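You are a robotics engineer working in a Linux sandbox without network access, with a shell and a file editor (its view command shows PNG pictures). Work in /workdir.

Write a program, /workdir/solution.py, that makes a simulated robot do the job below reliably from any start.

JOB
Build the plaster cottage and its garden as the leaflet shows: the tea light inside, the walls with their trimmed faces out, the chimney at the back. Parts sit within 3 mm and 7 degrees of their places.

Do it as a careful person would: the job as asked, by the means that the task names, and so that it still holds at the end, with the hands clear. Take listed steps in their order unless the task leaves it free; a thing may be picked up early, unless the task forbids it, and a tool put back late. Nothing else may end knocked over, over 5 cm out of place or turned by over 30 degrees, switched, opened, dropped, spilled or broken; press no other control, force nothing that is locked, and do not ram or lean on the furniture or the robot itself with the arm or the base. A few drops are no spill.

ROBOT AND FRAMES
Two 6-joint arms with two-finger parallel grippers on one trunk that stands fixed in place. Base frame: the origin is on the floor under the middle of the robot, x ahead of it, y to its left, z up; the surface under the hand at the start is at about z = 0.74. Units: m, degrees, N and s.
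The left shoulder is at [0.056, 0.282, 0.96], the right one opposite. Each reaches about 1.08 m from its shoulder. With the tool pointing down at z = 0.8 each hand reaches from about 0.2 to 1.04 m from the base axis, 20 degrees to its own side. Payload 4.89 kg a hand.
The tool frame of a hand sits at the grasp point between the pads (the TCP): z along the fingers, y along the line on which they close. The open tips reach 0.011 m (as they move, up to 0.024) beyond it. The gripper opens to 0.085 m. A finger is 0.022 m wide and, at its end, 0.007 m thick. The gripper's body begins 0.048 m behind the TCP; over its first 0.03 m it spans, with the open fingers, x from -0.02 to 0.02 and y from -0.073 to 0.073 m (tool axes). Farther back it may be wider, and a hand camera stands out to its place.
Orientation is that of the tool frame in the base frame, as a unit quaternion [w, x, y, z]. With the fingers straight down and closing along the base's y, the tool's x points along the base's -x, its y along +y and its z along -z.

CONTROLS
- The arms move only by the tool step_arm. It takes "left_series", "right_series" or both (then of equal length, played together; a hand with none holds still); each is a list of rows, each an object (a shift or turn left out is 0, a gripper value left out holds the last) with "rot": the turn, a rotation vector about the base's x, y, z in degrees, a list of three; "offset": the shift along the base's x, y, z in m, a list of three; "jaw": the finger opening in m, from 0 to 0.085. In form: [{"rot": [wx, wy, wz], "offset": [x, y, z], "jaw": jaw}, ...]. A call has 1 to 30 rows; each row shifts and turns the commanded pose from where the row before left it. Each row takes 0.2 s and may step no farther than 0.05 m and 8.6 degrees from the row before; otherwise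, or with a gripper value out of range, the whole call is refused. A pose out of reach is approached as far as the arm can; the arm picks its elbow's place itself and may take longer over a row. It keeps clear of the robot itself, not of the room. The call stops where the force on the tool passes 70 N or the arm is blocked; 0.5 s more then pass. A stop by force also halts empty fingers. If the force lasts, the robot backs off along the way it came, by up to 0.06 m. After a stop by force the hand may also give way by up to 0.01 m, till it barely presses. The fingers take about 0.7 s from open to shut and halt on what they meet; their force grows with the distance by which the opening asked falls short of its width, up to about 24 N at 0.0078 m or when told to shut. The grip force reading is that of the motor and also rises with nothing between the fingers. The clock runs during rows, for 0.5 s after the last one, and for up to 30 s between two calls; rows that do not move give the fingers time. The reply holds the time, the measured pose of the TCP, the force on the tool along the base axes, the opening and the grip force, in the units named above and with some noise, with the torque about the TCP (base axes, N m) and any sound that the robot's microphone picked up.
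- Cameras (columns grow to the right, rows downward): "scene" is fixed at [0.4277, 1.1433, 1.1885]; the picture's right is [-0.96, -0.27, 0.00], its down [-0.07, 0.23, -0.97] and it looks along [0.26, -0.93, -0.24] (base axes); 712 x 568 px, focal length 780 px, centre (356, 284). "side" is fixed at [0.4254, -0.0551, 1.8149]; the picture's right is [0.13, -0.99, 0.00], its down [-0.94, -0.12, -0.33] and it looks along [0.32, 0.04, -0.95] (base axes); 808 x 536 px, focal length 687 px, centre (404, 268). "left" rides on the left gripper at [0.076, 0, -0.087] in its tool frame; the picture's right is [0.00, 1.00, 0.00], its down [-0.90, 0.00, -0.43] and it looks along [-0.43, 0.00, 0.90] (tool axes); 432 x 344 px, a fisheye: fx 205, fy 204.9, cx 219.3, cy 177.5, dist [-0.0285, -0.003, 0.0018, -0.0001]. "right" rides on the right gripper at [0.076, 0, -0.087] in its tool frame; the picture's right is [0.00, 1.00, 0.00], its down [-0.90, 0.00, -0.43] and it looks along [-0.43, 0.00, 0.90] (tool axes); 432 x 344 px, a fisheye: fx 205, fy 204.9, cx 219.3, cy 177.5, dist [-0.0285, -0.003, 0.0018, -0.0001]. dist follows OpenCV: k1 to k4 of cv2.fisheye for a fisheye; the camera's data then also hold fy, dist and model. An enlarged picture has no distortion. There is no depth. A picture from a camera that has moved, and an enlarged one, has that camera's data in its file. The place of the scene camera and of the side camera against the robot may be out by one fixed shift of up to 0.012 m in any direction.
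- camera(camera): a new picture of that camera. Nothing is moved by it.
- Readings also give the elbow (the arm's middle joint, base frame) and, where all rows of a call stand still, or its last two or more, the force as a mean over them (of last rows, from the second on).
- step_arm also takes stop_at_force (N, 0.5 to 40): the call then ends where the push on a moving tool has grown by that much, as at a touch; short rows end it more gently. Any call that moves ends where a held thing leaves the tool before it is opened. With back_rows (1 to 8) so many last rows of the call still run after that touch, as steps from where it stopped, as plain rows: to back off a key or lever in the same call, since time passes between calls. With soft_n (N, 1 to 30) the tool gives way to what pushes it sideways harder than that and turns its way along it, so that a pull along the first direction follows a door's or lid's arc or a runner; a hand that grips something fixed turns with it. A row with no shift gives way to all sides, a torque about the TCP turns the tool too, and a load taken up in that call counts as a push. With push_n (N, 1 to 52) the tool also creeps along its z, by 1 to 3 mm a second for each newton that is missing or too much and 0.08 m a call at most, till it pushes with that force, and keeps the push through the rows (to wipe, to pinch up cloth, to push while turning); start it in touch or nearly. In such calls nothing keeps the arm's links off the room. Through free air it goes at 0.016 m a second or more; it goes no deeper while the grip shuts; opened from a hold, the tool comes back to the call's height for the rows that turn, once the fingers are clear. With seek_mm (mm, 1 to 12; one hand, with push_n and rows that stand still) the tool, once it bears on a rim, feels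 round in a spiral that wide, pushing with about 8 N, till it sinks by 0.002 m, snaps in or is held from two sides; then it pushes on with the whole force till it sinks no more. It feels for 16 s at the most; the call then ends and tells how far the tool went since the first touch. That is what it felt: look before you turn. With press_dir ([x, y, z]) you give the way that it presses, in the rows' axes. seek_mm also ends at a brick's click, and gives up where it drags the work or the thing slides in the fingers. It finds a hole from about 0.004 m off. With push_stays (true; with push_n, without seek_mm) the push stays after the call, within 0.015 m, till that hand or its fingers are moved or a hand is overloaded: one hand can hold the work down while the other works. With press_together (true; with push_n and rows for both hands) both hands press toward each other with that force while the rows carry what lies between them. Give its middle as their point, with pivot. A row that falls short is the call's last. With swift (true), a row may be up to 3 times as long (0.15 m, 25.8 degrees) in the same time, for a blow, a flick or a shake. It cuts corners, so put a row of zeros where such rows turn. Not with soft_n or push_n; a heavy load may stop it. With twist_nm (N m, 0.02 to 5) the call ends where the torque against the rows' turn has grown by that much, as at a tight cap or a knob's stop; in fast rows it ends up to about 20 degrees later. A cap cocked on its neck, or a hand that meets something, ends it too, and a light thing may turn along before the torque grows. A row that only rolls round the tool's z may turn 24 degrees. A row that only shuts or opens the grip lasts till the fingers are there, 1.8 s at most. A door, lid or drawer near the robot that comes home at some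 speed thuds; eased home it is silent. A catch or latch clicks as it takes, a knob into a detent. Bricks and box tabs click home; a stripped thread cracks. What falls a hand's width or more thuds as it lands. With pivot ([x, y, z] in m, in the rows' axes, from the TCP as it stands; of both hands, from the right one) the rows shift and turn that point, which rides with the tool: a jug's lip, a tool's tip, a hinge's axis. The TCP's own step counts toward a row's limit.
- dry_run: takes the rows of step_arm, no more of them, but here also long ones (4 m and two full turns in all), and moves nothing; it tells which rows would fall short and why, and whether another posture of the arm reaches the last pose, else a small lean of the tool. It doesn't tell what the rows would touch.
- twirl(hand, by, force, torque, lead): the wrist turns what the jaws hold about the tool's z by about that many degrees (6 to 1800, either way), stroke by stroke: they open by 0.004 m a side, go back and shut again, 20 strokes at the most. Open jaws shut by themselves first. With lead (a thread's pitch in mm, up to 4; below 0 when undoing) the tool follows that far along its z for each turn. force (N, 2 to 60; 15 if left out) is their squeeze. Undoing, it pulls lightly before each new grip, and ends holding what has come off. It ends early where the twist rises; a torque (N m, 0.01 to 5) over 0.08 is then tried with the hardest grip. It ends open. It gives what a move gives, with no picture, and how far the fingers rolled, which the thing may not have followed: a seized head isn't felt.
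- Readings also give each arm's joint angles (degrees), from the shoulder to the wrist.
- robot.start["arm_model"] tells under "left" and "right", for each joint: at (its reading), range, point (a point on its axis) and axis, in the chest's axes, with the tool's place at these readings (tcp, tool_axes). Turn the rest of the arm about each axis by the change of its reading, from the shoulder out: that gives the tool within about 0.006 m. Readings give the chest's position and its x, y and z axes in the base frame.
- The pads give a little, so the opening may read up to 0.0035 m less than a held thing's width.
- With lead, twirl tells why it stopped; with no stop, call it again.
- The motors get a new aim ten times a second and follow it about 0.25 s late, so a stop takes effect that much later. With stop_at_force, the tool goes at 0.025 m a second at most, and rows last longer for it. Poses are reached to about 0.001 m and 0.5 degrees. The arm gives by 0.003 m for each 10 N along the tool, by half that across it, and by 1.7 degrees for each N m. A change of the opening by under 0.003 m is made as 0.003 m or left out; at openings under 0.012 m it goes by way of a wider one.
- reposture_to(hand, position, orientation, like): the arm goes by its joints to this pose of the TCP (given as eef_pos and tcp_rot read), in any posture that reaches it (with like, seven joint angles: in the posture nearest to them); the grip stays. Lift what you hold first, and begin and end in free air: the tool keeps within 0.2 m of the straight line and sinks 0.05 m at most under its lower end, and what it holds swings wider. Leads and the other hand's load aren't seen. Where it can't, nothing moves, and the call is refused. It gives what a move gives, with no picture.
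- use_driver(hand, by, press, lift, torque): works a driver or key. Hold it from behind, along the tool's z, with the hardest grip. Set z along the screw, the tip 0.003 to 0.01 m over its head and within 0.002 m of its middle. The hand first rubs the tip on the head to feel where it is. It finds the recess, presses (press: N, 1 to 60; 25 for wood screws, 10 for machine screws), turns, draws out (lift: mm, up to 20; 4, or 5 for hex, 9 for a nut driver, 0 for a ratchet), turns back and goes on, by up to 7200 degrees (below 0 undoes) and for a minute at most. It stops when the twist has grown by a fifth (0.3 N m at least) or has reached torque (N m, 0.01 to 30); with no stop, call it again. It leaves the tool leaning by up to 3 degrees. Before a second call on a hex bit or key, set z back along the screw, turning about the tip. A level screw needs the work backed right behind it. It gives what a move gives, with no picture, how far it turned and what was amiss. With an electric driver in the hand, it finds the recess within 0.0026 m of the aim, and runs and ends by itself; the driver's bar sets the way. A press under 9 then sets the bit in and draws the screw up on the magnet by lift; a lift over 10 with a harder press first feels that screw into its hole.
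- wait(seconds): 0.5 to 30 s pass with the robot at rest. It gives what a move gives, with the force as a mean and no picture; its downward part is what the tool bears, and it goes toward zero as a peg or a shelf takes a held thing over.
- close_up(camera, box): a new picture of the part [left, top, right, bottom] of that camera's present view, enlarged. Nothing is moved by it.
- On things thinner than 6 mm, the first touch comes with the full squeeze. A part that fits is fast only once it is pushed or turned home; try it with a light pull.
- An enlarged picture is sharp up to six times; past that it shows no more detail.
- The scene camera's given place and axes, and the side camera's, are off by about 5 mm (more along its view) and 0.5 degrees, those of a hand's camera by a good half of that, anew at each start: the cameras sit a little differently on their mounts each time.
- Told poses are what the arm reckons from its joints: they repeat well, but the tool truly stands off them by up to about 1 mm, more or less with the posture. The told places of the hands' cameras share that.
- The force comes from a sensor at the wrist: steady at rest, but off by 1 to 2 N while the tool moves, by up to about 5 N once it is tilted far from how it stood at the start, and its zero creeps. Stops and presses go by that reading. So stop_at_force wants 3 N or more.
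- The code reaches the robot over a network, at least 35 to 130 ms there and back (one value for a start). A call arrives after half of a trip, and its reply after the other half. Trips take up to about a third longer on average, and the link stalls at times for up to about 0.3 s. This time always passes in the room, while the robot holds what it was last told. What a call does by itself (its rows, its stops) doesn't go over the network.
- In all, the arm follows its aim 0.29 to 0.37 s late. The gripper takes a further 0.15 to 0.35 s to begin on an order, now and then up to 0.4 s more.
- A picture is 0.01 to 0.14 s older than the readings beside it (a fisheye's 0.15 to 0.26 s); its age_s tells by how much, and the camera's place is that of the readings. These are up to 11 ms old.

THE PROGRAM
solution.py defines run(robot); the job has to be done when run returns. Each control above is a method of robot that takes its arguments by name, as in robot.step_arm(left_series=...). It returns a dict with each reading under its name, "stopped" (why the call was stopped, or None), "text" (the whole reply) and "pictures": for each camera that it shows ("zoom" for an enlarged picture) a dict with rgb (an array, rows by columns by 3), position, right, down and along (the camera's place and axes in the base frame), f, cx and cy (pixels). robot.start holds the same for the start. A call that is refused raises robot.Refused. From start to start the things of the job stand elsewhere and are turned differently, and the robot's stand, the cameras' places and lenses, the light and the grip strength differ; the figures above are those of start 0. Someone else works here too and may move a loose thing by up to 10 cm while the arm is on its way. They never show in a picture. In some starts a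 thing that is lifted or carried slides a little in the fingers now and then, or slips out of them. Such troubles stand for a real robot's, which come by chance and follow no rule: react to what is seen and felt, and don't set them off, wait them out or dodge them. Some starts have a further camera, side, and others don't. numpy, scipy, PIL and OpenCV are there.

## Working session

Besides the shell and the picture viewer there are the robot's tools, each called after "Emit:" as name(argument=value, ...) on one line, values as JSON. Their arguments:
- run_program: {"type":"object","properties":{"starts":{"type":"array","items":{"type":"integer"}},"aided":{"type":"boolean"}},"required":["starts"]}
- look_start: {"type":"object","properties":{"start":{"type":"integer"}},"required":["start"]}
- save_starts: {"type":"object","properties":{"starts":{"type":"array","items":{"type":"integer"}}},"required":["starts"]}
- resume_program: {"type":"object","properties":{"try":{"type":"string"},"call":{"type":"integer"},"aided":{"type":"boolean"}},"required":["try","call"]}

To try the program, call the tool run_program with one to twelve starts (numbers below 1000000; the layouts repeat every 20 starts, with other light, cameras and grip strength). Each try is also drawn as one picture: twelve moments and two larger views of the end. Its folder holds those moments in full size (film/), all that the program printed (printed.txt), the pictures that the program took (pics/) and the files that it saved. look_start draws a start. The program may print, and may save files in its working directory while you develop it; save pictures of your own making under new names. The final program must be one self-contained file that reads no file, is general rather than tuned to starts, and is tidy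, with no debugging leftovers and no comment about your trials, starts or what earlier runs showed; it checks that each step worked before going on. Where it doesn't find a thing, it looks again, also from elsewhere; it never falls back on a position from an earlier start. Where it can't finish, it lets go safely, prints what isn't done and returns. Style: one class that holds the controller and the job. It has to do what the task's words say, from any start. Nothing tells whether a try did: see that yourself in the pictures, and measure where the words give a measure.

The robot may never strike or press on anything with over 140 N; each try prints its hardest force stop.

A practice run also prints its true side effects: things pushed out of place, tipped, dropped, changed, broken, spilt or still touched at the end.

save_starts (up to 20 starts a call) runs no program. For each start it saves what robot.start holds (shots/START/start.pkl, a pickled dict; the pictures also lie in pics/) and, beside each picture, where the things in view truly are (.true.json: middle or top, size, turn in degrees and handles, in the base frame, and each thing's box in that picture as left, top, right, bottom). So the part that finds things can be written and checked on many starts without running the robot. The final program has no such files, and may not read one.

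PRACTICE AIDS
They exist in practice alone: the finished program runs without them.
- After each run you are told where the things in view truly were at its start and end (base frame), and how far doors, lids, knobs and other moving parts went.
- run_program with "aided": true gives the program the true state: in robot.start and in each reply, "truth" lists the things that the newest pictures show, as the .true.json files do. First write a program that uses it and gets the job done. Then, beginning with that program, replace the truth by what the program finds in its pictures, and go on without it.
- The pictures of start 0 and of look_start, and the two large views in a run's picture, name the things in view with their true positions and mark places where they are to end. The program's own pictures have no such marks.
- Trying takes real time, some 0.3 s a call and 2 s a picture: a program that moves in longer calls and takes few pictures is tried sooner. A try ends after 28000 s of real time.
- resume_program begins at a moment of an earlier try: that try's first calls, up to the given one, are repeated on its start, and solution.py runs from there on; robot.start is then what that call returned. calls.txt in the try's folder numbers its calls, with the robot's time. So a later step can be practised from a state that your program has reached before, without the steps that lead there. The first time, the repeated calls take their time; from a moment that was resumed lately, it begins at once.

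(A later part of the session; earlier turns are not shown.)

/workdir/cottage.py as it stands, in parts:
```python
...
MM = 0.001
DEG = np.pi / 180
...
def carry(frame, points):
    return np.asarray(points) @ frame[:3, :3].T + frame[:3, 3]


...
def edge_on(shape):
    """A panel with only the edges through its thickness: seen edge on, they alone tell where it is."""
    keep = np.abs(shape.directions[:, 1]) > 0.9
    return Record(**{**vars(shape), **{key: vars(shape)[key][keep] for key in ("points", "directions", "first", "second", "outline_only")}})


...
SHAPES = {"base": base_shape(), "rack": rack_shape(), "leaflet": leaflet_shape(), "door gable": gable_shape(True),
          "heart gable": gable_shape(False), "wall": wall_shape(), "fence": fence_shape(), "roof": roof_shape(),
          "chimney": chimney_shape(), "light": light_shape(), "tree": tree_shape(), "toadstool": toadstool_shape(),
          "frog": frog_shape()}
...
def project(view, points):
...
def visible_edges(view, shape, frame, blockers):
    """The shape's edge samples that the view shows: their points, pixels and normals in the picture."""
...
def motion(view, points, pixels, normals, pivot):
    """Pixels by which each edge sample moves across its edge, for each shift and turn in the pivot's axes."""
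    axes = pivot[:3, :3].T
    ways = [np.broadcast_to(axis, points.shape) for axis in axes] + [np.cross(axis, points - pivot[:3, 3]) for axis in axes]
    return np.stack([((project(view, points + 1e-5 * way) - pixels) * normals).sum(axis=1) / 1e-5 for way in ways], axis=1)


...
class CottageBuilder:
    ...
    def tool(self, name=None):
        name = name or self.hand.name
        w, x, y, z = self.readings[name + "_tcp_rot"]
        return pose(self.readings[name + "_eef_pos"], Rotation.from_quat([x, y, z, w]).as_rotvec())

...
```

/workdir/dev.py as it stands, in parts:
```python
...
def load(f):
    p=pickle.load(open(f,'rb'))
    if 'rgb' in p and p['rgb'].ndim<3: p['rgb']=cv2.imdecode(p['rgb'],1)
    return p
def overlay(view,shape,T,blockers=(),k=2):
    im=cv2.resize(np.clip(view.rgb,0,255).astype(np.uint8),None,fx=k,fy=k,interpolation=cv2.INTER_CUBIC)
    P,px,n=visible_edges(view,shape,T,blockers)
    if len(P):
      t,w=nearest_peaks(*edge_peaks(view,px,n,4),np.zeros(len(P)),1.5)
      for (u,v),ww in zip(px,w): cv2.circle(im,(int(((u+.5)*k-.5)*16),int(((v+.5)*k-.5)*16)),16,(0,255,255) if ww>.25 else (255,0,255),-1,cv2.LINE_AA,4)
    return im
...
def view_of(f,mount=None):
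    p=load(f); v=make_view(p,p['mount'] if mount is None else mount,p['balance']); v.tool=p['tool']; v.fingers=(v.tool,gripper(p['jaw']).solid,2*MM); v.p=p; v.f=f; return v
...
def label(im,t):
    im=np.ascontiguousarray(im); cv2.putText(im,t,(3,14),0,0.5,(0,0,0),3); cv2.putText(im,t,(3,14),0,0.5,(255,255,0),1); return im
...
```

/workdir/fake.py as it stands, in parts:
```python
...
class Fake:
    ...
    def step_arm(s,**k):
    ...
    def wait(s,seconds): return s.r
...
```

Emit:
resume_program(try="012_start3", call=71, aided=true)

```text
start 3: the program ran to its end; ended at 142 s after 29 calls; force stops 0; side effects: ct back broken; bit~0/0 is still touched; bit~0/3 is still touched; picture: runs/014_start3/film.png
truly, at the start (base frame, m): garden base middle [0.764, -0.179, 0.748], turned 89.0 degrees; door gable middle [0.74, 0.182, 0.797], turned -108.0 degrees; heart gable middle [0.706, 0.075, 0.797], turned -108.0 degrees; window wall middle [0.678, 0.202, 0.776], turned -108.0 degrees; picket fence middle [0.616, 0.222, 0.768], turned -108.0 degrees; window wall middle [0.644, 0.096, 0.776], turned -108.0 degrees; picket fence middle [0.582, 0.116, 0.768], turned -108.0 degrees; cottage roof middle [0.778, -0.434, 0.78], turned -62.0 degrees; chimney middle [0.947, -0.576, 0.754], turned 87.0 degrees; battery tea light middle [0.584, -0.174, 0.758], turned 173.0 degrees; garden tree middle [0.584, -0.436, 0.772], turned -5.0 degrees; garden tree middle [0.658, -0.544, 0.772], turned 121.0 degrees; toadstool middle [0.54, -0.38, 0.758], turned -143.0 degrees; pond frog middle [0.626, -0.043, 0.746], turned 62.0 degrees; panel rack middle [0.661, 0.149, 0.748], turned -108.0 degrees; gift bow cast middle [0.627, 0.421, 0.746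], turned -75.0 degrees
truly, at the end (base frame, m): garden base middle [0.764, -0.179, 0.748], turned 89.0 degrees; door gable middle [0.74, 0.182, 0.797], turned -108.0 degrees; heart gable middle [6.0, -8.55, -59.951], turned -108.0 degrees; window wall middle [0.678, 0.202, 0.776], turned -108.0 degrees; picket fence middle [0.616, 0.222, 0.768], turned -108.0 degrees; window wall middle [0.643, 0.096, 0.776], turned -108.0 degrees; picket fence middle [0.581, 0.116, 0.768], turned -109.0 degrees; cottage roof middle [0.778, -0.434, 0.78], turned -62.0 degrees; chimney middle [0.947, -0.576, 0.754], turned 87.0 degrees; battery tea light middle [0.736, -0.178, 0.766], turned 172.0 degrees; garden tree middle [0.584, -0.436, 0.772], turned -5.0 degrees; garden tree middle [0.658, -0.544, 0.772], turned 121.0 degrees; toadstool middle [0.54, -0.38, 0.758], turned -143.0 degrees; pond frog middle [0.626, -0.043, 0.746], turned 62.0 degrees; panel rack middle [0.66, 0.149, 0.748], turned -108.0 degrees; leaflet middle [1.01, -0.125, 0.873], turned -81.0 degrees
['stopped', 'text', 't', 'chest position', 'chest axes', 'truth', 'pictures', 'arm_model']
11 100.4 [-0.5  0.5  0.3] 0.0109 0.0 0.798  
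10.3 102.8 [-0.4  0.4  0.2] 0.0109 0.0 0.798  
10 105.4 [-0.4  0.4  0. ] 0.0099 1.5 0.798  
9.7 107.9 [-0.6  0.2  0. ] 0.0099 0.6 0.798  
9.4 110.5 [-0.5  0.3  0.3] 0.0099 0.1 0.798  
9 112.9 [-0.5  0.1  0.2] 0.0099 0.6 0.798  
8.5 115.4 [-0.7  0.4  0. ] 0.0099 24.3 0.798  
8 118.2 [-0.6  0.2  0.2] 0.0099 24.6 0.798  
7 120.8 [-0.5  0.3  0.1] 0.0099 25.2 0.798  
6 123.5 [-0.5  0.1  0.1] 0.0099 24.7 0.798  
5 126.5 [-0.6  0.2  0.1] 0.0099 26.9 0.798  
4 133.5 [-0.6  0.2  0.2] 0.0099 19.8 0.798  
3 136.2 [-0.7  0.2  0.2] 0.0099 26.1 0.798  
2 139.0 [-0.7  0.2  0.3] 0.0099 26.8 0.798  
0 141.6 [-0.3  0.1  0.1] 0.0109 41.0 -59.951  heard: crash
dict_keys(['stopped', 'text', 't', 'left_eef_pos', 'left_tcp_rot', 'left_force', 'left_mean force', 'left_torque', 'left_gripper_width', 'left_grip_force', 'left_joint angles', 'left_elbow', 'right_eef_pos', 'right_tcp_rot', 'right_force', 'right_mean force', 'right_torque', 'right_gripper_width', 'right_grip_force', 'right_joint angles', 'right_elbow', "right joints allow a turn about the tool's z of", 'chest position', 'chest axes', 'heard', 'truth', 'pictures'])
```

```bash
cd /workdir && cat > solution.py <<'E'
import numpy as np
def run(robot):
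    def show(tag,o):
        t=[x for x in o.get('truth') or [] if x['name']=='heart gable']
        print(tag,np.round(o['right_force'],1),o['right_gripper_width'],o['right_grip_force'],o['right_eef_pos'][2],t and (t[0]['centre'],t[0]['tilt']),o.get('stopped') or '', o.get('heard') or '')
        return o.get('heard')
    o=robot.step_arm(right_series=[{'jaw':0.006}]); show('grip',o)
    n=np.array([np.cos(np.radians(-18)),np.sin(np.radians(-18)),0])
    for k in range(2):
        o=robot.step_arm(right_series=[{'offset':list(n*0.002)}])
        if show('side',o): return
    o=robot.step_arm(right_series=[{'offset':list(-n*0.004)}])
    for k in range(8):
        o=robot.step_arm(right_series=[{'offset':[0,0,-0.002]}])
        if show('down',o): return
E
grep -h -o "grip_force[^,]*" runs/00[3-6]_start0/printed.txt | sort | uniq -c | head
```

```text
      1 grip_force: 0.1
```

Emit:
resume_program(try="012_start3", call=71, aided=true)

```text
start 3: the program ran to its end; ended at 110 s after 12 calls; force stops 0; side effects: ct back is still touched; picture: runs/015_start3/film.png
truly, at the start (base frame, m): garden base middle [0.764, -0.179, 0.748], turned 89.0 degrees; door gable middle [0.74, 0.182, 0.797], turned -108.0 degrees; heart gable middle [0.706, 0.075, 0.797], turned -108.0 degrees; window wall middle [0.678, 0.202, 0.776], turned -108.0 degrees; picket fence middle [0.616, 0.222, 0.768], turned -108.0 degrees; window wall middle [0.644, 0.096, 0.776], turned -108.0 degrees; picket fence middle [0.582, 0.116, 0.768], turned -108.0 degrees; cottage roof middle [0.778, -0.434, 0.78], turned -62.0 degrees; chimney middle [0.947, -0.576, 0.754], turned 87.0 degrees; battery tea light middle [0.584, -0.174, 0.758], turned 173.0 degrees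; garden tree middle [0.584, -0.436, 0.772], turned -5.0 degrees; garden tree middle [0.658, -0.544, 0.772], turned 121.0 degrees; toadstool middle [0.54, -0.38, 0.758], turned -143.0 degrees; pond frog middle [0.626, -0.043, 0.746], turned 62.0 degrees; panel rack middle [0.661, 0.149, 0.748], turned -108.0 degrees; gift bow cast middle [0.627, 0.421, 0.746], turned -75.0 degrees
truly, at the end (base frame, m): garden base middle [0.764, -0.179, 0.748], turned 89.0 degrees; door gable middle [0.742, 0.182, 0.797], turned -108.0 degrees; heart gable middle [0.707, 0.076, 0.797], turned -108.0 degrees; window wall middle [0.68, 0.202, 0.776], turned -108.0 degrees; picket fence middle [0.618, 0.221, 0.768], turned -108.0 degrees; window wall middle [0.646, 0.095, 0.776], turned -108.0 degrees; picket fence middle [0.584, 0.115, 0.768], turned -108.0 degrees; cottage roof middle [0.778, -0.434, 0.78], turned -62.0 degrees; chimney middle [0.947, -0.576, 0.754], turned 87.0 degrees; battery tea light middle [0.736, -0.178, 0.766], turned 172.0 degrees; garden tree middle [0.584, -0.436, 0.772], turned -5.0 degrees; garden tree middle [0.658, -0.544, 0.772], turned 121.0 degrees; toadstool middle [0.54, -0.38, 0.758], turned -143.0 degrees; pond frog middle [0.626, -0.043, 0.746], turned 62.0 degrees; panel rack middle [0.663, 0.148, 0.748], turned -108.0 degrees; leaflet middle [1.01, -0.125, 0.873], turned -81.0 degrees
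grip [-0.6  0.5  0.2] 0.0099 25.9 0.8252 ([0.706, 0.075, 0.798], 1)  
side [-1.7  1.3 -0.3] 0.0099 24.9 0.8252 ([0.707, 0.075, 0.798], 1)  
side [-1.1  0.6 -0.3] 0.0099 25.6 0.8254 ([0.71, 0.074, 0.798], 1)  
down [-0.4 -1.4  4. ] 0.0099 26.3 0.8254 ([0.707, 0.075, 0.797], 0)  
down [1.  0.  6.9] 0.0099 25.7 0.8254 ([0.707, 0.075, 0.797], 0)  
down [-1.5 -2.4 10.4] 0.0099 25.9 0.8254 ([0.707, 0.075, 0.797], 0)  
down [-0.6 -1.  14.3] 0.0099 25.7 0.8253 ([0.707, 0.075, 0.797], 0)  
down [-1.4 -1.6 18. ] 0.0099 25.5 0.8253 ([0.707, 0.075, 0.797], 0)  
down [-1.8 -2.4 21.7] 0.0099 25.5 0.8253 ([0.707, 0.075, 0.797], 0)  
down [-3.6 -3.3 24.7] 0.0099 26.6 0.825 ([0.707, 0.076, 0.797], 0)  
down [-4.  -3.  25.3] 0.0099 25.9 0.8238 ([0.707, 0.076, 0.797], 0)
```

```bash
cd /workdir && cat > t20.py <<'E'
from dev import *
ims=[]
for s,ref,ns in ((2,26,(26,27,28)),(5,29,(29,30)),(4,None,None),(1,None,None)):
  if ns is None:
    fs=[f for f in sorted(glob.glob(f'runs/012_start{s}/v*.pkl')) if load(f)['held'] and load(f)['held'][0]==('wall' if s==1 else 'heart gable')]
    ns=[int(f[-7:-4]) for f in fs][:2] if s==1 else [int(f[-7:-4]) for f in fs][-5:-3]; ref=ns[0]; print(s,ns)
  kind,held=view_of(f'runs/012_start{s}/v{ref:03d}.pkl').p['held']
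  for n in ns:
    v=view_of(f'runs/012_start{s}/v{n:03d}.pkl'); T=v.tool@held
    im=overlay(v,edge_on(SHAPES[kind]),T,[v.fingers],3)
    px=(project(v,carry(T,SHAPES[kind].corners))+.5)*3
    c=int(px[:,0].mean()); y0=max(0,int(px[:,1].min())-80)
    ims.append(label(im[y0:y0+900,max(0,c-85):c+85],f"s{s} {n} {kind}"))
    P,px,nr=visible_edges(v,edge_on(SHAPES[kind]),T,[v.fingers]); M=motion(v,P,px,nr,v.tool)*np.sign(nr[:,1:])
    if n==ref: print(s,kind,np.unique(np.round(M[:,[0,2,4]]*[MM,MM,DEG],1),axis=0).tolist())
show(ims,9)
E
python3 t20.py; grep "in hand\|feel False\|PLAN" runs/012_start4/log.txt | sed -n '/PLAN back/,$p' | cut -c1-170 | head -24
```

```text
2 door gable [[-2.9, -0.9, -0.3], [-2.7, -2.9, 1.0], [-2.2, -0.5, -2.3]]
5 wall [[-3.3, -1.6, 1.0], [-2.4, -0.7, -1.6], [-1.9, -2.4, -1.4]]
4 [33, 34]
4 heart gable [[-2.3, -0.5, 0.7], [-1.7, -0.0, -1.2], [-1.6, -2.1, 1.2]]
1 [31, 32]
1 wall [[-3.2, -1.6, 1.0], [-2.3, -0.8, -1.5], [-1.8, -2.5, -1.4]]
98s c72 r == PLAN back gable right  cost 5.6 [-16.6  -0.   69.9  -0.  -15.8  -0. ] at [ 848.2   99.  -104.1]
122s c86 r v26   in hand heart gable share 0.47 n 19 [ 0.3  0.3 -0.2] gap 10.0 err [0.9 0.  1. ] yaw -0.4 tilt 2 prior err [ 0.8 -0.1  1.4] yaw -0.4 tilt 2
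122s c86 r v26   in hand heart gable share 0.58 n 19 [-0.8 -0.4 -2.5] gap 10.0 err [ 0.8 -1.   1.1] yaw -0.4 tilt 2 prior err [ 0.8 -0.1  1.4] yaw -0.4 tilt 2
124s c88 r v27   in hand heart gable share 0.45 n 19 [ 0.4  0.4 -0.2] gap 10.0 err [0.8 0.1 0.9] yaw -0.4 tilt 2 prior err [ 0.8 -0.1  1.4] yaw -0.4 tilt 2
124s c88 r v27   in hand heart gable share 0.74 n 19 [-0.8 -0.3 -2.6] gap 10.0 err [ 0.8 -1.1  1. ] yaw -0.4 tilt 2 prior err [ 0.8 -0.1  1.4] yaw -0.4 tilt 2
130s c93 r   feel False load [-0.1 -0.2 12.6  0.2  0.1 -0.1] [ 0.1  0.8 -1. ]
131s c95 r v28   in hand heart gable share 0.44 n 19 [ 0.3  0.4 -0.2] gap 10.0 err [0.7 0.4 0.5] yaw 0.1 tilt 2 prior err [0.7 0.2 1. ] yaw 0.1 tilt 2
131s c95 r v28   in hand heart gable share 0.74 n 19 [-0.9 -0.1 -2.5] gap 10.0 err [ 0.6 -0.9  0.5] yaw 0.1 tilt 2 prior err [0.7 0.2 1. ] yaw 0.1 tilt 2
136s c99 r   feel False load [-0.1 -0.1 13.  -0.1  0.1 -0.1] [-0.1  1.  -0.5]
137s c101 r v29   in hand heart gable share 0.43 n 19 [ 0.3  0.3 -0.1] gap 10.0 err [0.5 0.2 1.3] yaw 0.1 tilt 3 prior err [0.5 0.  1.8] yaw 0.1 tilt 3
137s c101 r v29   in hand heart gable share 0.74 n 19 [-0.9 -0.1 -2.6] gap 10.0 err [ 0.4 -1.   1.2] yaw 0.1 tilt 3 prior err [0.5 0.  1.8] yaw 0.1 tilt 3
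140s c103 r   feel False load [ 0.1 -0.2 12.9 -0.1 -0.  -0.1] [ 0.1  0.8 -0.3]
141s c105 r v30   in hand heart gable share 0.44 n 19 [ 0.3  0.4 -0.2] gap 10.0 err [0.9 0.  1. ] yaw 0.1 tilt 3 prior err [ 0.9 -0.2  1.6] yaw 0.1 tilt 3
141s c105 r v30   in hand heart gable share 0.74 n 19 [-0.8 -0.2 -2.6] gap 10.0 err [ 0.9 -1.1  1.1] yaw 0.1 tilt 3 prior err [ 0.9 -0.2  1.6] yaw 0.1 tilt 3
144s c107 r   feel False load [-0.   0.2 12.7 -0.   0.   0.2] [-0.1  1.2 -0.2]
146s c109 r v31   in hand heart gable share 0.43 n 19 [ 0.3  0.4 -0.2] gap 10.0 err [0.7 0.8 0.7] yaw -0.4 tilt 3 prior err [0.7 0.6 1.2] yaw -0.4 tilt 3
146s c109 r v31   in hand heart gable share 0.73 n 19 [-0.9 -0.1 -2.6] gap 10.0 err [ 0.6 -0.4  0.6] yaw -0.4 tilt 3 prior err [0.7 0.6 1.2] yaw -0.4 tilt 3
155s c117 r   feel False load [ 0.1  0.1 13.2  0.1 -0.   0.2] [ 0.1  0.9 -0.8]
156s c119 r v32   in hand heart gable share 0.44 n 19 [ 0.3  0.4 -0.2] gap 10.0 err [0.8 0.7 0.5] yaw 0.5 tilt 2 prior err [0.8 0.5 1. ] yaw 0.5 tilt 2
156s c119 r v32   in hand heart gable share 0.52 n 21 [ -4.3 -10.7   8.1] gap 10.0 err [ 0.8 -0.4 15.4] yaw 0.5 tilt 2 prior err [0.8 0.5 1. ] yaw 0.5 tilt 2
162s c124 r   feel False load [-0.3  0.8 12.9  0.1 -0.2  0.2] [ 0.   0.9 -0.1]
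164s c126 r v33   in hand heart gable share 0.45 n 19 [ 0.3  0.4 -0.2] gap 10.0 err [0.5 0.7 0.2] yaw 0.0 tilt 3 prior err [0.5 0.5 0.7] yaw 0.0 tilt 3
164s c126 r v33   in hand heart gable share 0.74 n 19 [-0.9 -0.4 -2.6] gap 10.0 err [ 0.4 -0.5  0.3] yaw -0.0 tilt 3 prior err [0.5 0.5 0.7] yaw 0.0 tilt 3
172s c133 r   feel False load [ 0.7  0.2 13.   0.2  0.  -0.1] [0.4 1.  0. ]
```

View /workdir/m.png

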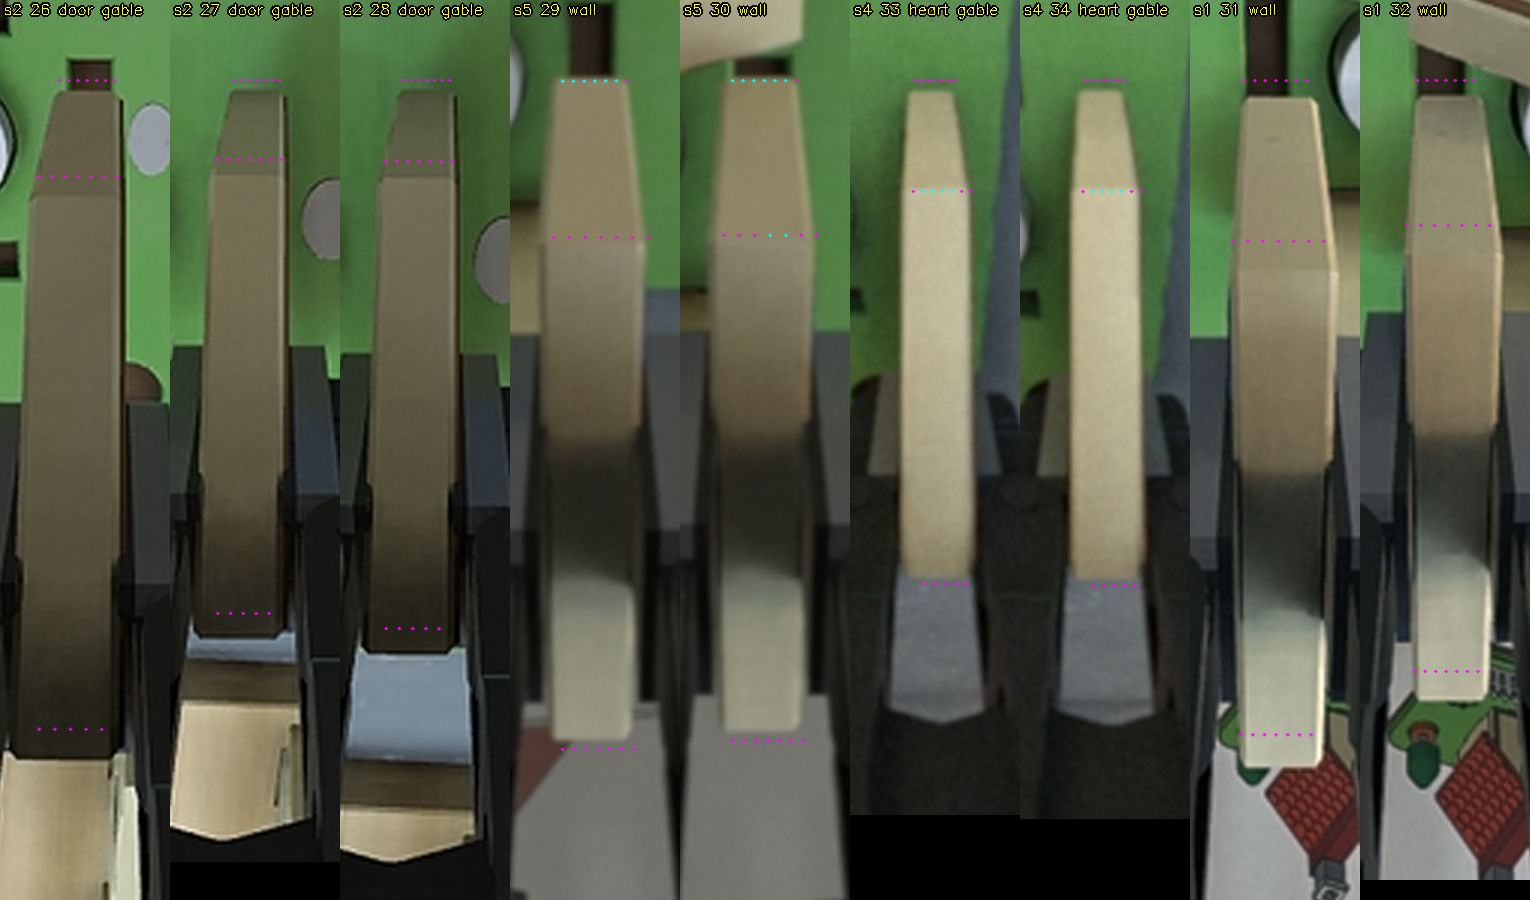

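```bash
cd /workdir && sed -n '/PLAN roof/,$p' runs/012_start0/log.txt | grep -v "confirm base\|feel True\|confirm rack" | cut -c1-150 | awk '!/in hand/ || (++n%2==0)' | sed 's/ prior.*//' | head -90
```

```text
368s c216 l == PLAN roof right  cost 0.6 [ -0.   -0.   80.3  -0.    0.  -90. ] at [ 743.4 -309.4  -84.3]
376s c219 r v54 confirm roof merit 0.88 share 0.90 n 472 d [ 0.8  0.  -0.3] err [-0.8  0.6  0.1] yaw -0.5 tilt 0
392s c231 r   line 9 [-0.3  0.5 -0.3] [-0.   0.  -0.4] spare 228 elbow 88
398s c235 r v55   in hand roof share 0.72 n 379 [ 0.2 -1.2 -0.1] gap 22.0 err [-0.8  0.4  1.3] yaw -0.0 tilt 0
400s c237 r v56   in hand roof share 0.70 n 381 [ 0.3 -1.5 -0.2] gap 22.0 err [-0.8  0.1  1.3] yaw -0.6 tilt 0
402s c239 r   line 2 [ 0.2 -0.1  0.4] [-0.3 -0.  -0.2] spare 50 elbow 40
406s c240 r   feel False load [ 0.7  0.2  4.9  0.  -0.1 -0.2] [-0.5  0.   0.2]
411s c244 r v57 confirm roof merit 0.74 share 0.77 n 561 d [ 0.9  0.1 -0.2] err [-0.4  0.3 -0.4] yaw 0.0 tilt 0
411s c244 r misfit 0.29 [-0.1  0.9  0.   0.   0.  -0.2]
411s c244 r == PLAN chimney right  cost 0.8 [ 0.   1.4 41.7  5.  -0.  90. ] at [ 969.8 -478.3   65.6]
414s c246 r v58 confirm chimney merit 0.79 share 0.80 n 299 d [-0.2 -0.9 -1.5] err [-1.4 -0.2  0.2] yaw 0.0 tilt 0
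421s c250 r   line 1 [ 0.2  0.  -0.1] [-0.   0.1 -0.2] spare 34 elbow 33
427s c254 r v59   in hand chimney share 0.62 n 194 [ 4.2 -5.9  4.8] gap 24.8 err [-5.7  0.4  5.5] yaw 0.3 tilt 0
427s c254 r v59 confirm roof merit 0.80 share 0.81 n 225 d [-0.  -0.   0.1] err [-0.4  0.3 -0.4] yaw 0.1 tilt 0
429s c256 r v60   in hand chimney share 0.60 n 194 [ 4.3 -6.   4.8] gap 24.8 err [-5.9  0.2  5.6] yaw 0.4 tilt 0
429s c256 r v60 confirm roof merit 0.75 share 0.76 n 210 d [ 0.3 -0.2 -0.1] err [-0.1  0.1 -0.4] yaw 0.1 tilt 0
435s c261 r   line 5 [-0.4 -0.1  0.4] [ 0.  -0.  -0.2] spare 34 elbow 33
438s c262 r   feel False load [ 0.5 -0.2  4.2  0.1  0.  -0.2] [0.1 0.1 1.3]
443s c266 r v61 confirm roof merit 0.43 share 0.69 n 272 d [-0.3  0.7 -0.2] err [-0.4  0.8 -1.4] yaw -0.2 tilt 0
443s c266 r v61 confirm chimney merit 0.91 share 0.93 n 251 d [ 0.3 -0.9  0.5] err [-1.2 -0.1 -0.3] yaw 0.3 tilt 0
443s c266 r misfit 0.32 [   0.9    0.2    0.    -0.    -0.  -179.5]
443s c266 r == PLAN left tree right  cost 1.2 [ -1.3   0.4  58.2   1.3   4.8 165. ] at [ 670.  -454.2    0. ]
447s c268 r v62 confirm tree merit 0.94 share 0.98 n 114 d [ 0.4 -0.7  0. ] err [-0.6  0.   0.1] yaw -0.0 tilt 0
462s c279 r   line 8 [ 0.4 -0.3 -0.2] [ 0.1 -0.1  0. ] spare 337 elbow 108
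470s c283 r v63   in hand tree share 0.82 n 110 [ 2.4 -3.4 -2.3] gap 32.0 err [-1.8 -1.4  3.1] yaw 0.0 tilt 0
472s c285 r v64   in hand tree share 0.61 n 125 [-2.2  3.6  9.8] gap 32.0 err [-0.3  1.  -2.7] yaw 0.0 tilt 0
480s c292 r   line 7 [0.2 0.4 0.5] [-0.3 -0.1  0. ] spare 26 elbow 29
483s c293 r   feel False load [-0.1  0.1  3.9 -0.1 -0.2  0. ] [ 0.5 -0.3  0.6]
488s c297 r v65 confirm tree merit 0.79 share 0.94 n 90 d [0.2 0.3 0. ] err [-0.1  0.5  0.1] yaw -0.0 tilt 0
488s c297 r misfit 0.12 [ -0.3   0.2   0.    0.   -0.  165. ]
488s c297 r == PLAN right tree right  cost 0.4 [  -0.    -0.    57.6   -0.     0.  -165. ] at [ 649.4 -168.9    0. ]
491s c299 r v66 confirm tree merit 0.98 share 0.98 n 113 d [-0.3 -1.1  0. ] err [-0.9  0.   0.1] yaw 0.0 tilt 0
498s c303 r   line 1 [-0.1 -0.   0.3] [ 0.2  0.1 -0.2] spare 285 elbow 99
504s c307 r v67   in hand tree share 0.70 n 105 [ 1.6 -2.2 -1.3] gap 32.4 err [-0.9 -1.2  2.1] yaw 0.0 tilt 0
506s c309 r v68   in hand tree share 0.72 n 100 [ 2.9 -4.4 -2.1] gap 32.4 err [-1.7 -2.3  4.5] yaw 0.0 tilt 0
511s c313 r   line 4 [ 0.3 -0.3 -0.4] [-0.1  0.3 -0.2] spare 64 elbow 46
514s c314 r   feel False load [ 0.3  0.1  3.8 -0.1  0.1 -0.2] [0.6 0.  0.6]
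520s c318 r v69 confirm tree merit 0.93 share 0.94 n 88 d [ 0.9 -0.1  0. ] err [-0.4 -0.   0.1] yaw 0.0 tilt 0
520s c318 r misfit 0.30 [  0.1   0.9   0.    0.    0.  150. ]
520s c318 r == PLAN frog right  cost 5.4 [ 0.   2.8 27.4 -0.  -0.  -0. ] at [654.5 -58.1  96.8]
524s c320 r v70 confirm frog merit 0.84 share 0.86 n 118 d [-0.1 -0.5  2.3] err [-0.3 -0.1  0.2] yaw 2.1 tilt 0
532s c324 r   line 1 [0.  0.1 0.2] [-0.2 -0.   0.2] spare 235 elbow 89
540s c328 r v71   in hand frog share 0.80 n 54 [ 1.3  0.4 -5.1] gap 27.9 err [-0.7  0.2  0.4] yaw 2.0 tilt 0
542s c330 r v72   in hand frog share 0.85 n 54 [ 0.7  1.1 -2.9] gap 27.9 err [-0.9  0.5 -1. ] yaw 2.5 tilt 0
545s c332 r   line 2 [ 0.2  0.1 -0.1] [ 0.  -0.2 -0.2] spare 137 elbow 67
547s c333 r   feel False load [ 0.  -0.1  4.3  0.1 -0.  -0.2] [0.5 0.3 0.3]
553s c337 r v73 confirm frog merit 0.96 share 1.00 n 61 d [-0.3 -0.4 -1.1] err [-1.9 -0.4  0.2] yaw 1.0 tilt 0
553s c337 r misfit 0.16 [ 0.4 -0.3 -0.   0.   0.  -1.1]
553s c337 r == PLAN toadstool right  cost 0.7 [ -0.    0.   40.6  -0.    0.  180. ] at [ 625.3 -244.5    0. ]
556s c339 r v74 confirm toadstool merit 0.84 share 0.94 n 74 d [ 0.5 -1.3  0. ] err [-0.2  0.2  0.1] yaw -0.0 tilt 0
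572s c351 r   line 9 [-0.7 -0.6  0. ] [ 0.1 -0.5 -0.2] spare 339 elbow 108
579s c355 r v75   in hand toadstool share 0.72 n 70 [-0.3  2.   1.1] gap 32.0 err [ 0.3 -1.9 -2.1] yaw 0.0 tilt 0
581s c357 r v76   in hand toadstool share 0.72 n 70 [-0.3  2.   1.2] gap 32.0 err [-0.1 -2.1 -1.9] yaw -0.0 tilt 1
584s c359 r   line 2 [-0.1  0.   0.1] [-0.1  0.4 -0.2] spare 77 elbow 50
587s c360 r   feel False load [ 0.3 -0.5  3.9 -0.1  0.1 -0.1] [ 0.4 -0.3  0.3]
594s c364 r v77 confirm toadstool merit 0.82 share 1.00 n 74 d [0.1 0.9 0. ] err [-0.9  0.5  0.1] yaw -0.0 tilt 0
594s c364 r misfit 0.30 [-0.9  0.1 -0.   0.   0.   0. ]
594s c364 r == PLAN left fence left  cost 1.4 [ -0.    0.   40.5  -0.    0.  180. ] at [761.6 126.2 -61. ]
602s c367 l v78 confirm fence merit 0.68 share 0.68 n 368 d [-0.3  0.  -0.3] err [ 0.1  0.5 -0.8] yaw -0.3 tilt 0
619s c379 l   line 9 [-0.2 -0.2  0.4] [-0.3 -0.2 -0.1] spare 167 elbow 75
624s c383 l v79   in hand fence share 0.81 n 65 [ 0.6 -0.8  0.7] gap 8.1 err [-0.4  0.5  0.3] yaw 0.4 tilt 0
626s c385 l v80   in hand fence share 0.77 n 65 [ 0.6 -0.9  0.7] gap 8.1 err [-0.3  0.5  0.1] yaw -0.1 tilt 0
637s c394 l   line 9 [ 0.5  0.4 -0. ] [-0.2 -0.1  0.2] spare 91 elbow 55
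640s c395 l   feel False load [ 0.6 -0.2  3.7  0.   0.   0.1] [-0.2 -0.3  0.9]
646s c399 l v81 confirm fence merit 0.70 share 0.70 n 394 d [ 0.5 -0.5  0.5] err [-0.5  0.5 -0.3] yaw 0.1 tilt 0
646s c399 l misfit 0.23 [ 0.5  0.5  0.  -0.  -0.   0.5]
646s c399 l == PLAN right fence left  cost 1.4 [ -0.    0.   40.5  -0.    0.  180. ] at [707.5 225.  -61.5]
648s c401 l v82 confirm fence merit 0.62 share 0.62 n 372 d [-0.1  0.1  0.2] err [-0.5  0.7 -0.8] yaw -0.3 tilt 0
663s c411 l   line 7 [ 0.3  0.1 -0.1] [0.2 0.  0.1] spare 249 elbow 92
669s c415 l v83   in hand fence share 0.76 n 65 [ 0.5 -1.   0.2] gap 8.1 err [-0.6  0.5  0.8] yaw -0.3 tilt 0
671s c417 l v84   in hand fence share 0.85 n 64 [ 3.3 -3.7  2.4] gap 8.1 err [-0.7  4.2  2.7] yaw -0.3 tilt 0
675s c420 l   line 3 [ 0.1 -0.2  0.3] [ 0.4 -0.2  0.1] spare 25 elbow 28
678s c421 l   feel False load [ 0.4 -0.4  3.4  0.2 -0.1  0.1] [ 0.7 -0.2  1.1]
683s c425 l v85 confirm fence merit 0.70 share 0.71 n 450 d [-0.  -0.5  0.9] err [-0.9  1.3 -0.3] yaw 0.5 tilt 0
683s c425 l misfit 0.16 [ 0.5 -0.   0.  -0.  -0.   0.9]
689s c427 l END
```

```bash
cd /workdir && cat > solution.py <<'E'
import numpy as np
def run(robot):
    def show(tag,o):
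        t=[(x['name'][-5:],x['centre'],x['tilt'],x['yaw']) for x in o.get('truth') or [] if x['name']=='garden base' or (x['name']=='garden tree' and x['centre'][0]>.8)]
        print(tag,o['t'],np.round(o['right_force'],1),o['right_gripper_width'],o['right_eef_pos'],t,o.get('stopped') or '', o.get('heard') or '',{k:v for k,v in o.items() if k not in robot.start and k not in('right_mean force','left_mean force')})
    show('s',robot.start)
    for off in ([0.002,0.0015],[-0.003,-0.001],[0,0.004]):
        p=np.array(robot.start['right_eef_pos']); o=robot.wait(seconds=.5)
        d=p+[*off,0]-o['right_eef_pos']
        o=robot.step_arm(right_series=[{'offset':[0,0,d[2]]},{'offset':[0,0,0]},{'offset':[0,0,0]},{'offset':[d[0],d[1],0]}])
        o=robot.step_arm(right_series=[{'offset':[0,0,-0.0014]}]*8,stop_at_force=4); o['stopped']=bool(o['stopped']); show('touch',o)
        o=robot.step_arm(right_series=[{}]*3,push_n=8,seek_mm=5,press_dir=[0,0,-1]); show('seek',o)
E
```

```text
(no output)
```

Emit:
resume_program(try="012_start0", call=292, aided=true)

```text
start 0: the program ran to its end; ended at 518 s after 12 calls; force stops 0; side effects: ct tree1 is still touched; picture: runs/016_start0/film.png
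truly, at the start (base frame, m): garden base middle [0.825, -0.091, 0.748], turned -87.0 degrees; door gable middle [0.822, 0.287, 0.797], turned -61.0 degrees; heart gable middle [0.875, 0.188, 0.797], turned -61.0 degrees; window wall middle [0.765, 0.256, 0.776], turned -61.0 degrees; picket fence middle [0.708, 0.224, 0.768], turned -61.0 degrees; window wall middle [0.818, 0.157, 0.776], turned -61.0 degrees; picket fence middle [0.761, 0.126, 0.768], turned -61.0 degrees; cottage roof middle [0.745, -0.31, 0.78], turned -84.0 degrees; chimney middle [0.971, -0.479, 0.754], turned 64.0 degrees; battery tea light middle [0.667, 0.021, 0.758], turned -141.0 degrees; garden tree middle [0.65, -0.17, 0.772], turned 34.0 degrees; garden tree middle [0.671, -0.455, 0.772], turned -132.0 degrees; toadstool middle [0.626, -0.246, 0.758], turned -36.0 degrees; pond frog middle [0.652, -0.059, 0.746], turned 97.0 degrees; panel rack middle [0.792, 0.206, 0.748], turned -61.0 degrees; gift bow cast middle [0.727, 0.471, 0.746], turned -75.0 degrees
truly, at the end (base frame, m): garden base middle [0.823, -0.089, 0.748], turned -86.0 degrees; door gable middle [0.811, -0.089, 0.797], turned -87.0 degrees; heart gable middle [0.891, -0.084, 0.797], turned 93.0 degrees; window wall middle [0.848, -0.052, 0.776], turned -177.0 degrees; picket fence middle [0.708, 0.224, 0.768], turned -61.0 degrees; window wall middle [0.853, -0.122, 0.776], turned 4.0 degrees; picket fence middle [0.761, 0.126, 0.768], turned -61.0 degrees; cottage roof middle [0.851, -0.087, 0.834], turned -87.0 degrees; chimney middle [0.885, -0.085, 0.878], turned 93.0 degrees; battery tea light middle [0.851, -0.087, 0.765], turned -153.0 degrees; garden tree middle [0.65, -0.17, 0.772], turned 34.0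 degrees; garden tree middle [0.868, 0.0, 0.78], turned -55.0 degrees; toadstool middle [0.626, -0.246, 0.758], turned -36.0 degrees; pond frog middle [0.652, -0.059, 0.746], turned 97.0 degrees; leaflet middle [1.089, -0.002, 0.873], turned -105.0 degrees; panel rack middle [0.792, 0.206, 0.748], turned -61.0 degrees
', [0.825, -0.091, 0.748], 0, -87.0), (' tree', [0.872, -0.002, 0.791], 0, -55.0)]   {}
touch 484.9 [-0.2 -0.4  0.2] 0.032 [0.8727, -0.003, 0.8132] [(' base', [0.825, -0.091, 0.748], 0, -87.0), (' tree', [0.874, -0.002, 0.787], 0, -55.0)] True  {'stopped in row 6 (right hand)': "the force on the tool changed by as much as was asked; the commanded pose now lies on the row's line, as far along as the tool got"}
seek 487.8 [ 0.5 -0.3  1.2] 0.032 [0.8725, -0.0037, 0.8062] [(' base', [0.825, -0.091, 0.748], 0, -87.0), (' tree', [0.873, -0.002, 0.78], 0, -55.0)] stopped in row 3 (right hand): it sank and bears again, or is held from two sides; the commanded pose is now the measured one  {'the right tool went since the first touch': [-0.0005, -0.0009, -0.0072], 'stopped in row 3 (right hand)': 'it sank and bears again, or is held from two sides; the commanded pose is now the measured one'}
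touch 492.3 [0.3 0.  0.7] 0.032 [0.8692, -0.0036, 0.8145] [(' base', [0.825, -0.091, 0.748], 0, -87.0), (' tree', [0.87, -0.002, 0.788], 0, -55.0)] True  {'stopped in row 6 (right hand)': "the force on the tool changed by as much as was asked; the commanded pose now lies on the row's line, as far along as the tool got"}
seek 497.3 [ 0.1 -0.3  1.4] 0.032 [0.8708, -0.0031, 0.8063] [(' base', [0.825, -0.091, 0.748], 0, -87.0), (' tree', [0.872, -0.002, 0.78], 1, -55.0)] stopped in row 3 (right hand): it sank and bears again, or is held from two sides; the commanded pose is now the measured one  {'the right tool went since the first touch': [0.0018, 0.0005, -0.0083], 'stopped in row 3 (right hand)': 'it sank and bears again, or is held from two sides; the commanded pose is now the measured one'}
touch 501.8 [-0.2 -0.5  1. ] 0.032 [0.8714, 0.0013, 0.8147] [(' base', [0.825, -0.091, 0.748], 0, -87.0), (' tree', [0.873, 0.002, 0.789], 1, -55.0)] True  {'stopped in row 5 (right hand)': "the force on the tool changed by as much as was asked; the commanded pose now lies on the row's line, as far along as the tool got"}
seek 518.2 [0.1 0.3 1.3] 0.032 [0.8667, -0.0012, 0.8062] [(' base', [0.823, -0.089, 0.748], 0, -86.0), (' tree', [0.868, 0.0, 0.78], 2, -55.0)] stopped in row 3 (right hand): it sank and bears again, or is held from two sides; the commanded pose is now the measured one  {'the right tool went since the first touch': [-0.0047, -0.0023, -0.0087], 'stopped in row 3 (right hand)': 'it sank and bears again, or is held from two sides; the commanded pose is now the measured one'}
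```

```bash
cd /workdir && cat > t20.py <<'E'
from dev import *
ims=[]
for f in sorted(glob.glob('runs/012_start0/v*.pkl')):
    p=load(f)
    if not p['held'] or p['held'][0] in('door gable','heart gable','wall'): continue
    n=int(f[-7:-4])
    if n not in (30,56,60,63,68,72,76,80): continue
    v=view_of(f); kind,held=p['held']; T=v.tool@held
    im=overlay(v,SHAPES[kind],T,[v.fingers],4)
    px=(project(v,carry(T,SHAPES[kind].corners))+.5)*4
    c=((px.min(0)+px.max(0))/2).astype(int); h=int((px.max(0)-px.min(0)).max()*.62)
    im=np.pad(im,((h,h),(h,h),(0,0)))[c[1]:c[1]+2*h,c[0]:c[0]+2*h]
    ims.append(label(cv2.resize(im,(440,440),interpolation=cv2.INTER_AREA),f"{n} {kind} {h//2}px"))
show(ims,4)
E
python3 t20.py
```

```text
(no output)
```

View /workdir/m.png

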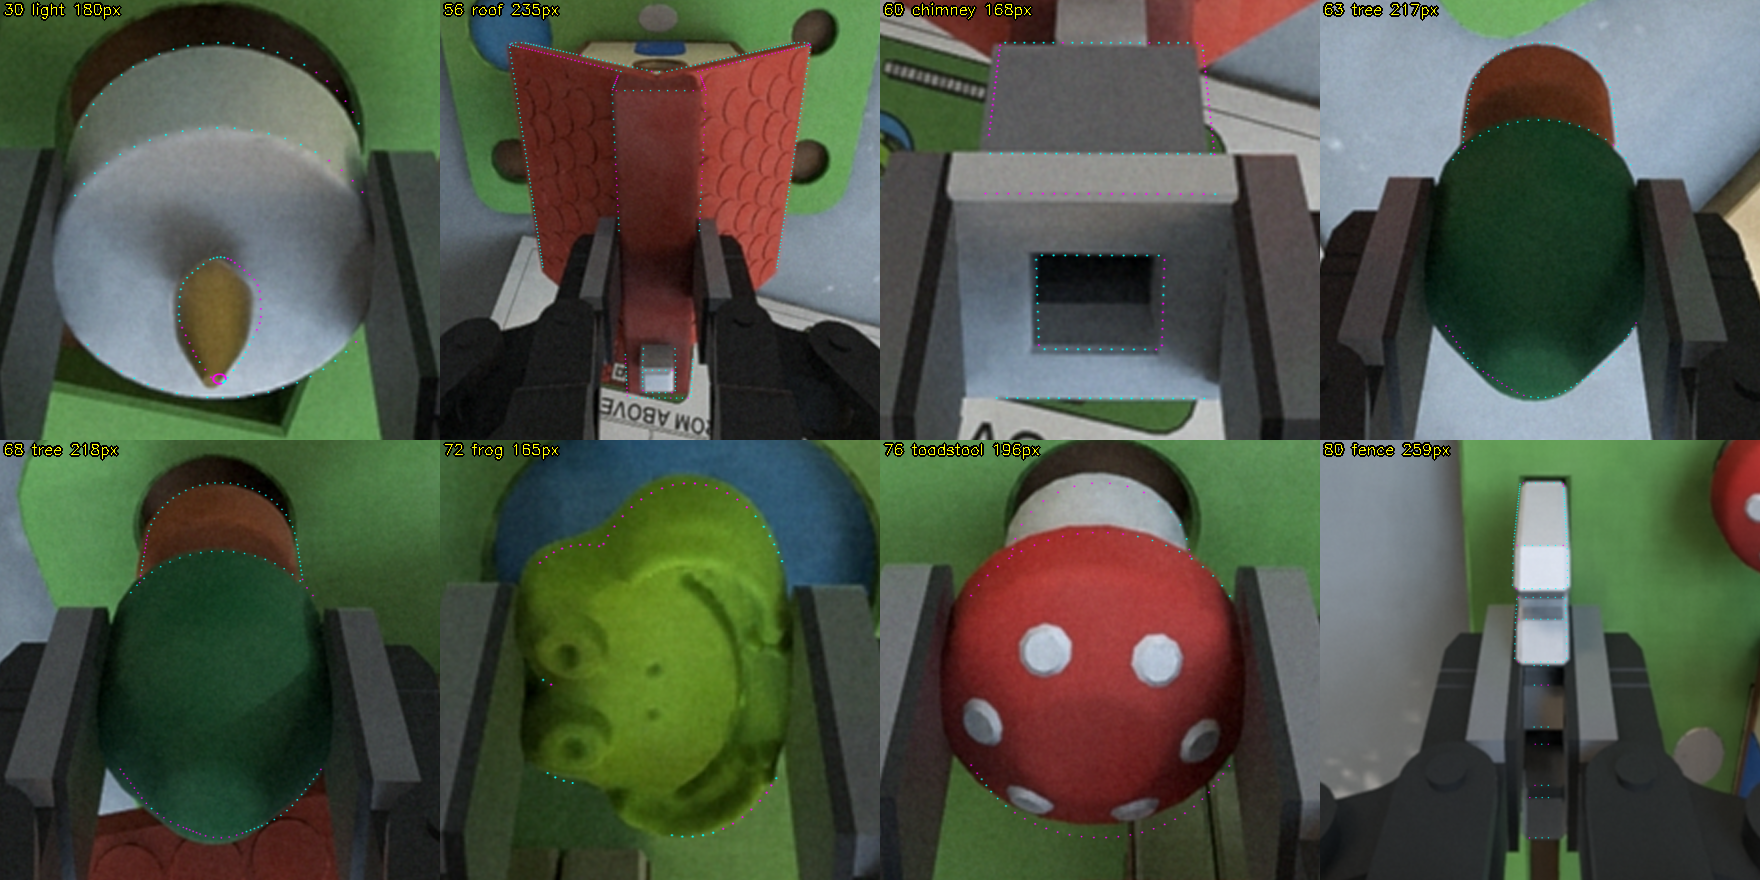

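```bash
cd /workdir && cat > solution.py <<'E'
import numpy as np
def run(robot):
    def show(tag,o):
        t=[(x['name'][-5:],x['centre'],x['tilt'],x['yaw']) for x in o.get('truth') or [] if x['name'] in('cottage roof','chimney')]
        print(tag,o['t'],o['right_eef_pos'][2],t,str(o.get('stopped'))[30:70], o.get('heard') or '',o.get('the right tool went since the first touch'))
    p=np.array(robot.start['right_eef_pos'])
    for off in ([0.002,0.0015],[-0.003,0],[0,0.003],[0.003,0]):
        o=robot.wait(seconds=.5)
        d=p+[*off,0]-o['right_eef_pos']
        o=robot.step_arm(right_series=[{'offset':[0,0,d[2]]},{'offset':[0,0,0]},{'offset':[0,0,0]},{'offset':[d[0],d[1],0]}])
        o=robot.step_arm(right_series=[{'offset':[0,0,-0.0014]}]*8,stop_at_force=4); o['stopped']=bool(o['stopped']); show('touch',o)
        o=robot.step_arm(right_series=[{}]*3,push_n=6,seek_mm=4,press_dir=[0,0,-1]); show('seek',o)
E
```

```text
(no output)
```

Emit:
resume_program(try="012_start0", call=261, aided=true)

```text
start 0: the program ran to its end; ended at 468 s after 16 calls; force stops 0; side effects: ct chimney is still touched; picture: runs/017_start0/film.png
truly, at the start (base frame, m): garden base middle [0.825, -0.091, 0.748], turned -87.0 degrees; door gable middle [0.822, 0.287, 0.797], turned -61.0 degrees; heart gable middle [0.875, 0.188, 0.797], turned -61.0 degrees; window wall middle [0.765, 0.256, 0.776], turned -61.0 degrees; picket fence middle [0.708, 0.224, 0.768], turned -61.0 degrees; window wall middle [0.818, 0.157, 0.776], turned -61.0 degrees; picket fence middle [0.761, 0.126, 0.768], turned -61.0 degrees; cottage roof middle [0.745, -0.31, 0.78], turned -84.0 degrees; chimney middle [0.971, -0.479, 0.754], turned 64.0 degrees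; battery tea light middle [0.667, 0.021, 0.758], turned -141.0 degrees; garden tree middle [0.65, -0.17, 0.772], turned 34.0 degrees; garden tree middle [0.671, -0.455, 0.772], turned -132.0 degrees; toadstool middle [0.626, -0.246, 0.758], turned -36.0 degrees; pond frog middle [0.652, -0.059, 0.746], turned 97.0 degrees; panel rack middle [0.792, 0.206, 0.748], turned -61.0 degrees; gift bow cast middle [0.727, 0.471, 0.746], turned -75.0 degrees
truly, at the end (base frame, m): garden base middle [0.825, -0.091, 0.748], turned -87.0 degrees; door gable middle [0.812, -0.092, 0.798], turned -88.0 degrees; heart gable middle [0.896, -0.089, 0.798], turned 92.0 degrees; window wall middle [0.851, -0.055, 0.776], turned -178.0 degrees; picket fence middle [0.708, 0.224, 0.768], turned -61.0 degrees; window wall middle [0.854, -0.125, 0.776], turned 3.0 degrees; picket fence middle [0.761, 0.126, 0.768], turned -61.0 degrees; cottage roof middle [0.857, -0.09, 0.835], turned -88.0 degrees; chimney middle [0.891, -0.089, 0.879], turned 92.0 degrees; battery tea light middle [0.852, -0.09, 0.765], turned -154.0 degrees; garden tree middle [0.65, -0.17, 0.772], turned 34.0 degrees; garden tree middle [0.671, -0.455, 0.772], turned -132.0 degrees; toadstool middle [0.626, -0.246, 0.758], turned -36.0 degrees; pond frog middle [0.652, -0.059, 0.746], turned 97.0 degrees; leaflet middle [1.089, -0.002, 0.873], turned -105.0 degrees; panel rack middle [0.792, 0.206, 0.748], turned -61.0 degrees
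touch 439.2 0.9163 [(' roof', [0.853, -0.09, 0.834], 0, -88.0), ('imney', [0.89, -0.087, 0.889], 0, 92.0)]   None
seek 443.4 0.9063 [(' roof', [0.854, -0.09, 0.835], 0, -88.0), ('imney', [0.889, -0.088, 0.879], 0, 92.0)]  it sank and bears again, or is held fro  [-0.0015, -0.0004, -0.0099]
touch 447.8 0.915 [(' roof', [0.853, -0.09, 0.835], 0, -88.0), ('imney', [0.885, -0.089, 0.887], 0, 92.0)]   None
seek 451.2 0.9063 [(' roof', [0.852, -0.09, 0.835], 0, -88.0), ('imney', [0.886, -0.088, 0.879], 0, 92.0)]  it sank and bears again, or is held fro  [-0.0001, 0.0003, -0.0079]
touch 455.5 0.9164 [(' roof', [0.852, -0.09, 0.835], 0, -88.0), ('imney', [0.888, -0.086, 0.889], 0, 92.0)]   None
seek 461.0 0.9065 [(' roof', [0.854, -0.09, 0.835], 0, -88.0), ('imney', [0.888, -0.089, 0.879], 0, 92.0)]  it sank and bears again, or is held fro  [0.0003, -0.0029, -0.0099]
touch 465.3 0.9157 [(' roof', [0.854, -0.09, 0.835], 0, -88.0), ('imney', [0.89, -0.089, 0.888], 0, 92.0)]   None
seek 468.1 0.9067 [(' roof', [0.857, -0.09, 0.835], 0, -88.0), ('imney', [0.891, -0.089, 0.879], 0, 92.0)]  it sank and bears again, or is held fro  [0.0005, 0.0002, -0.0085]
```

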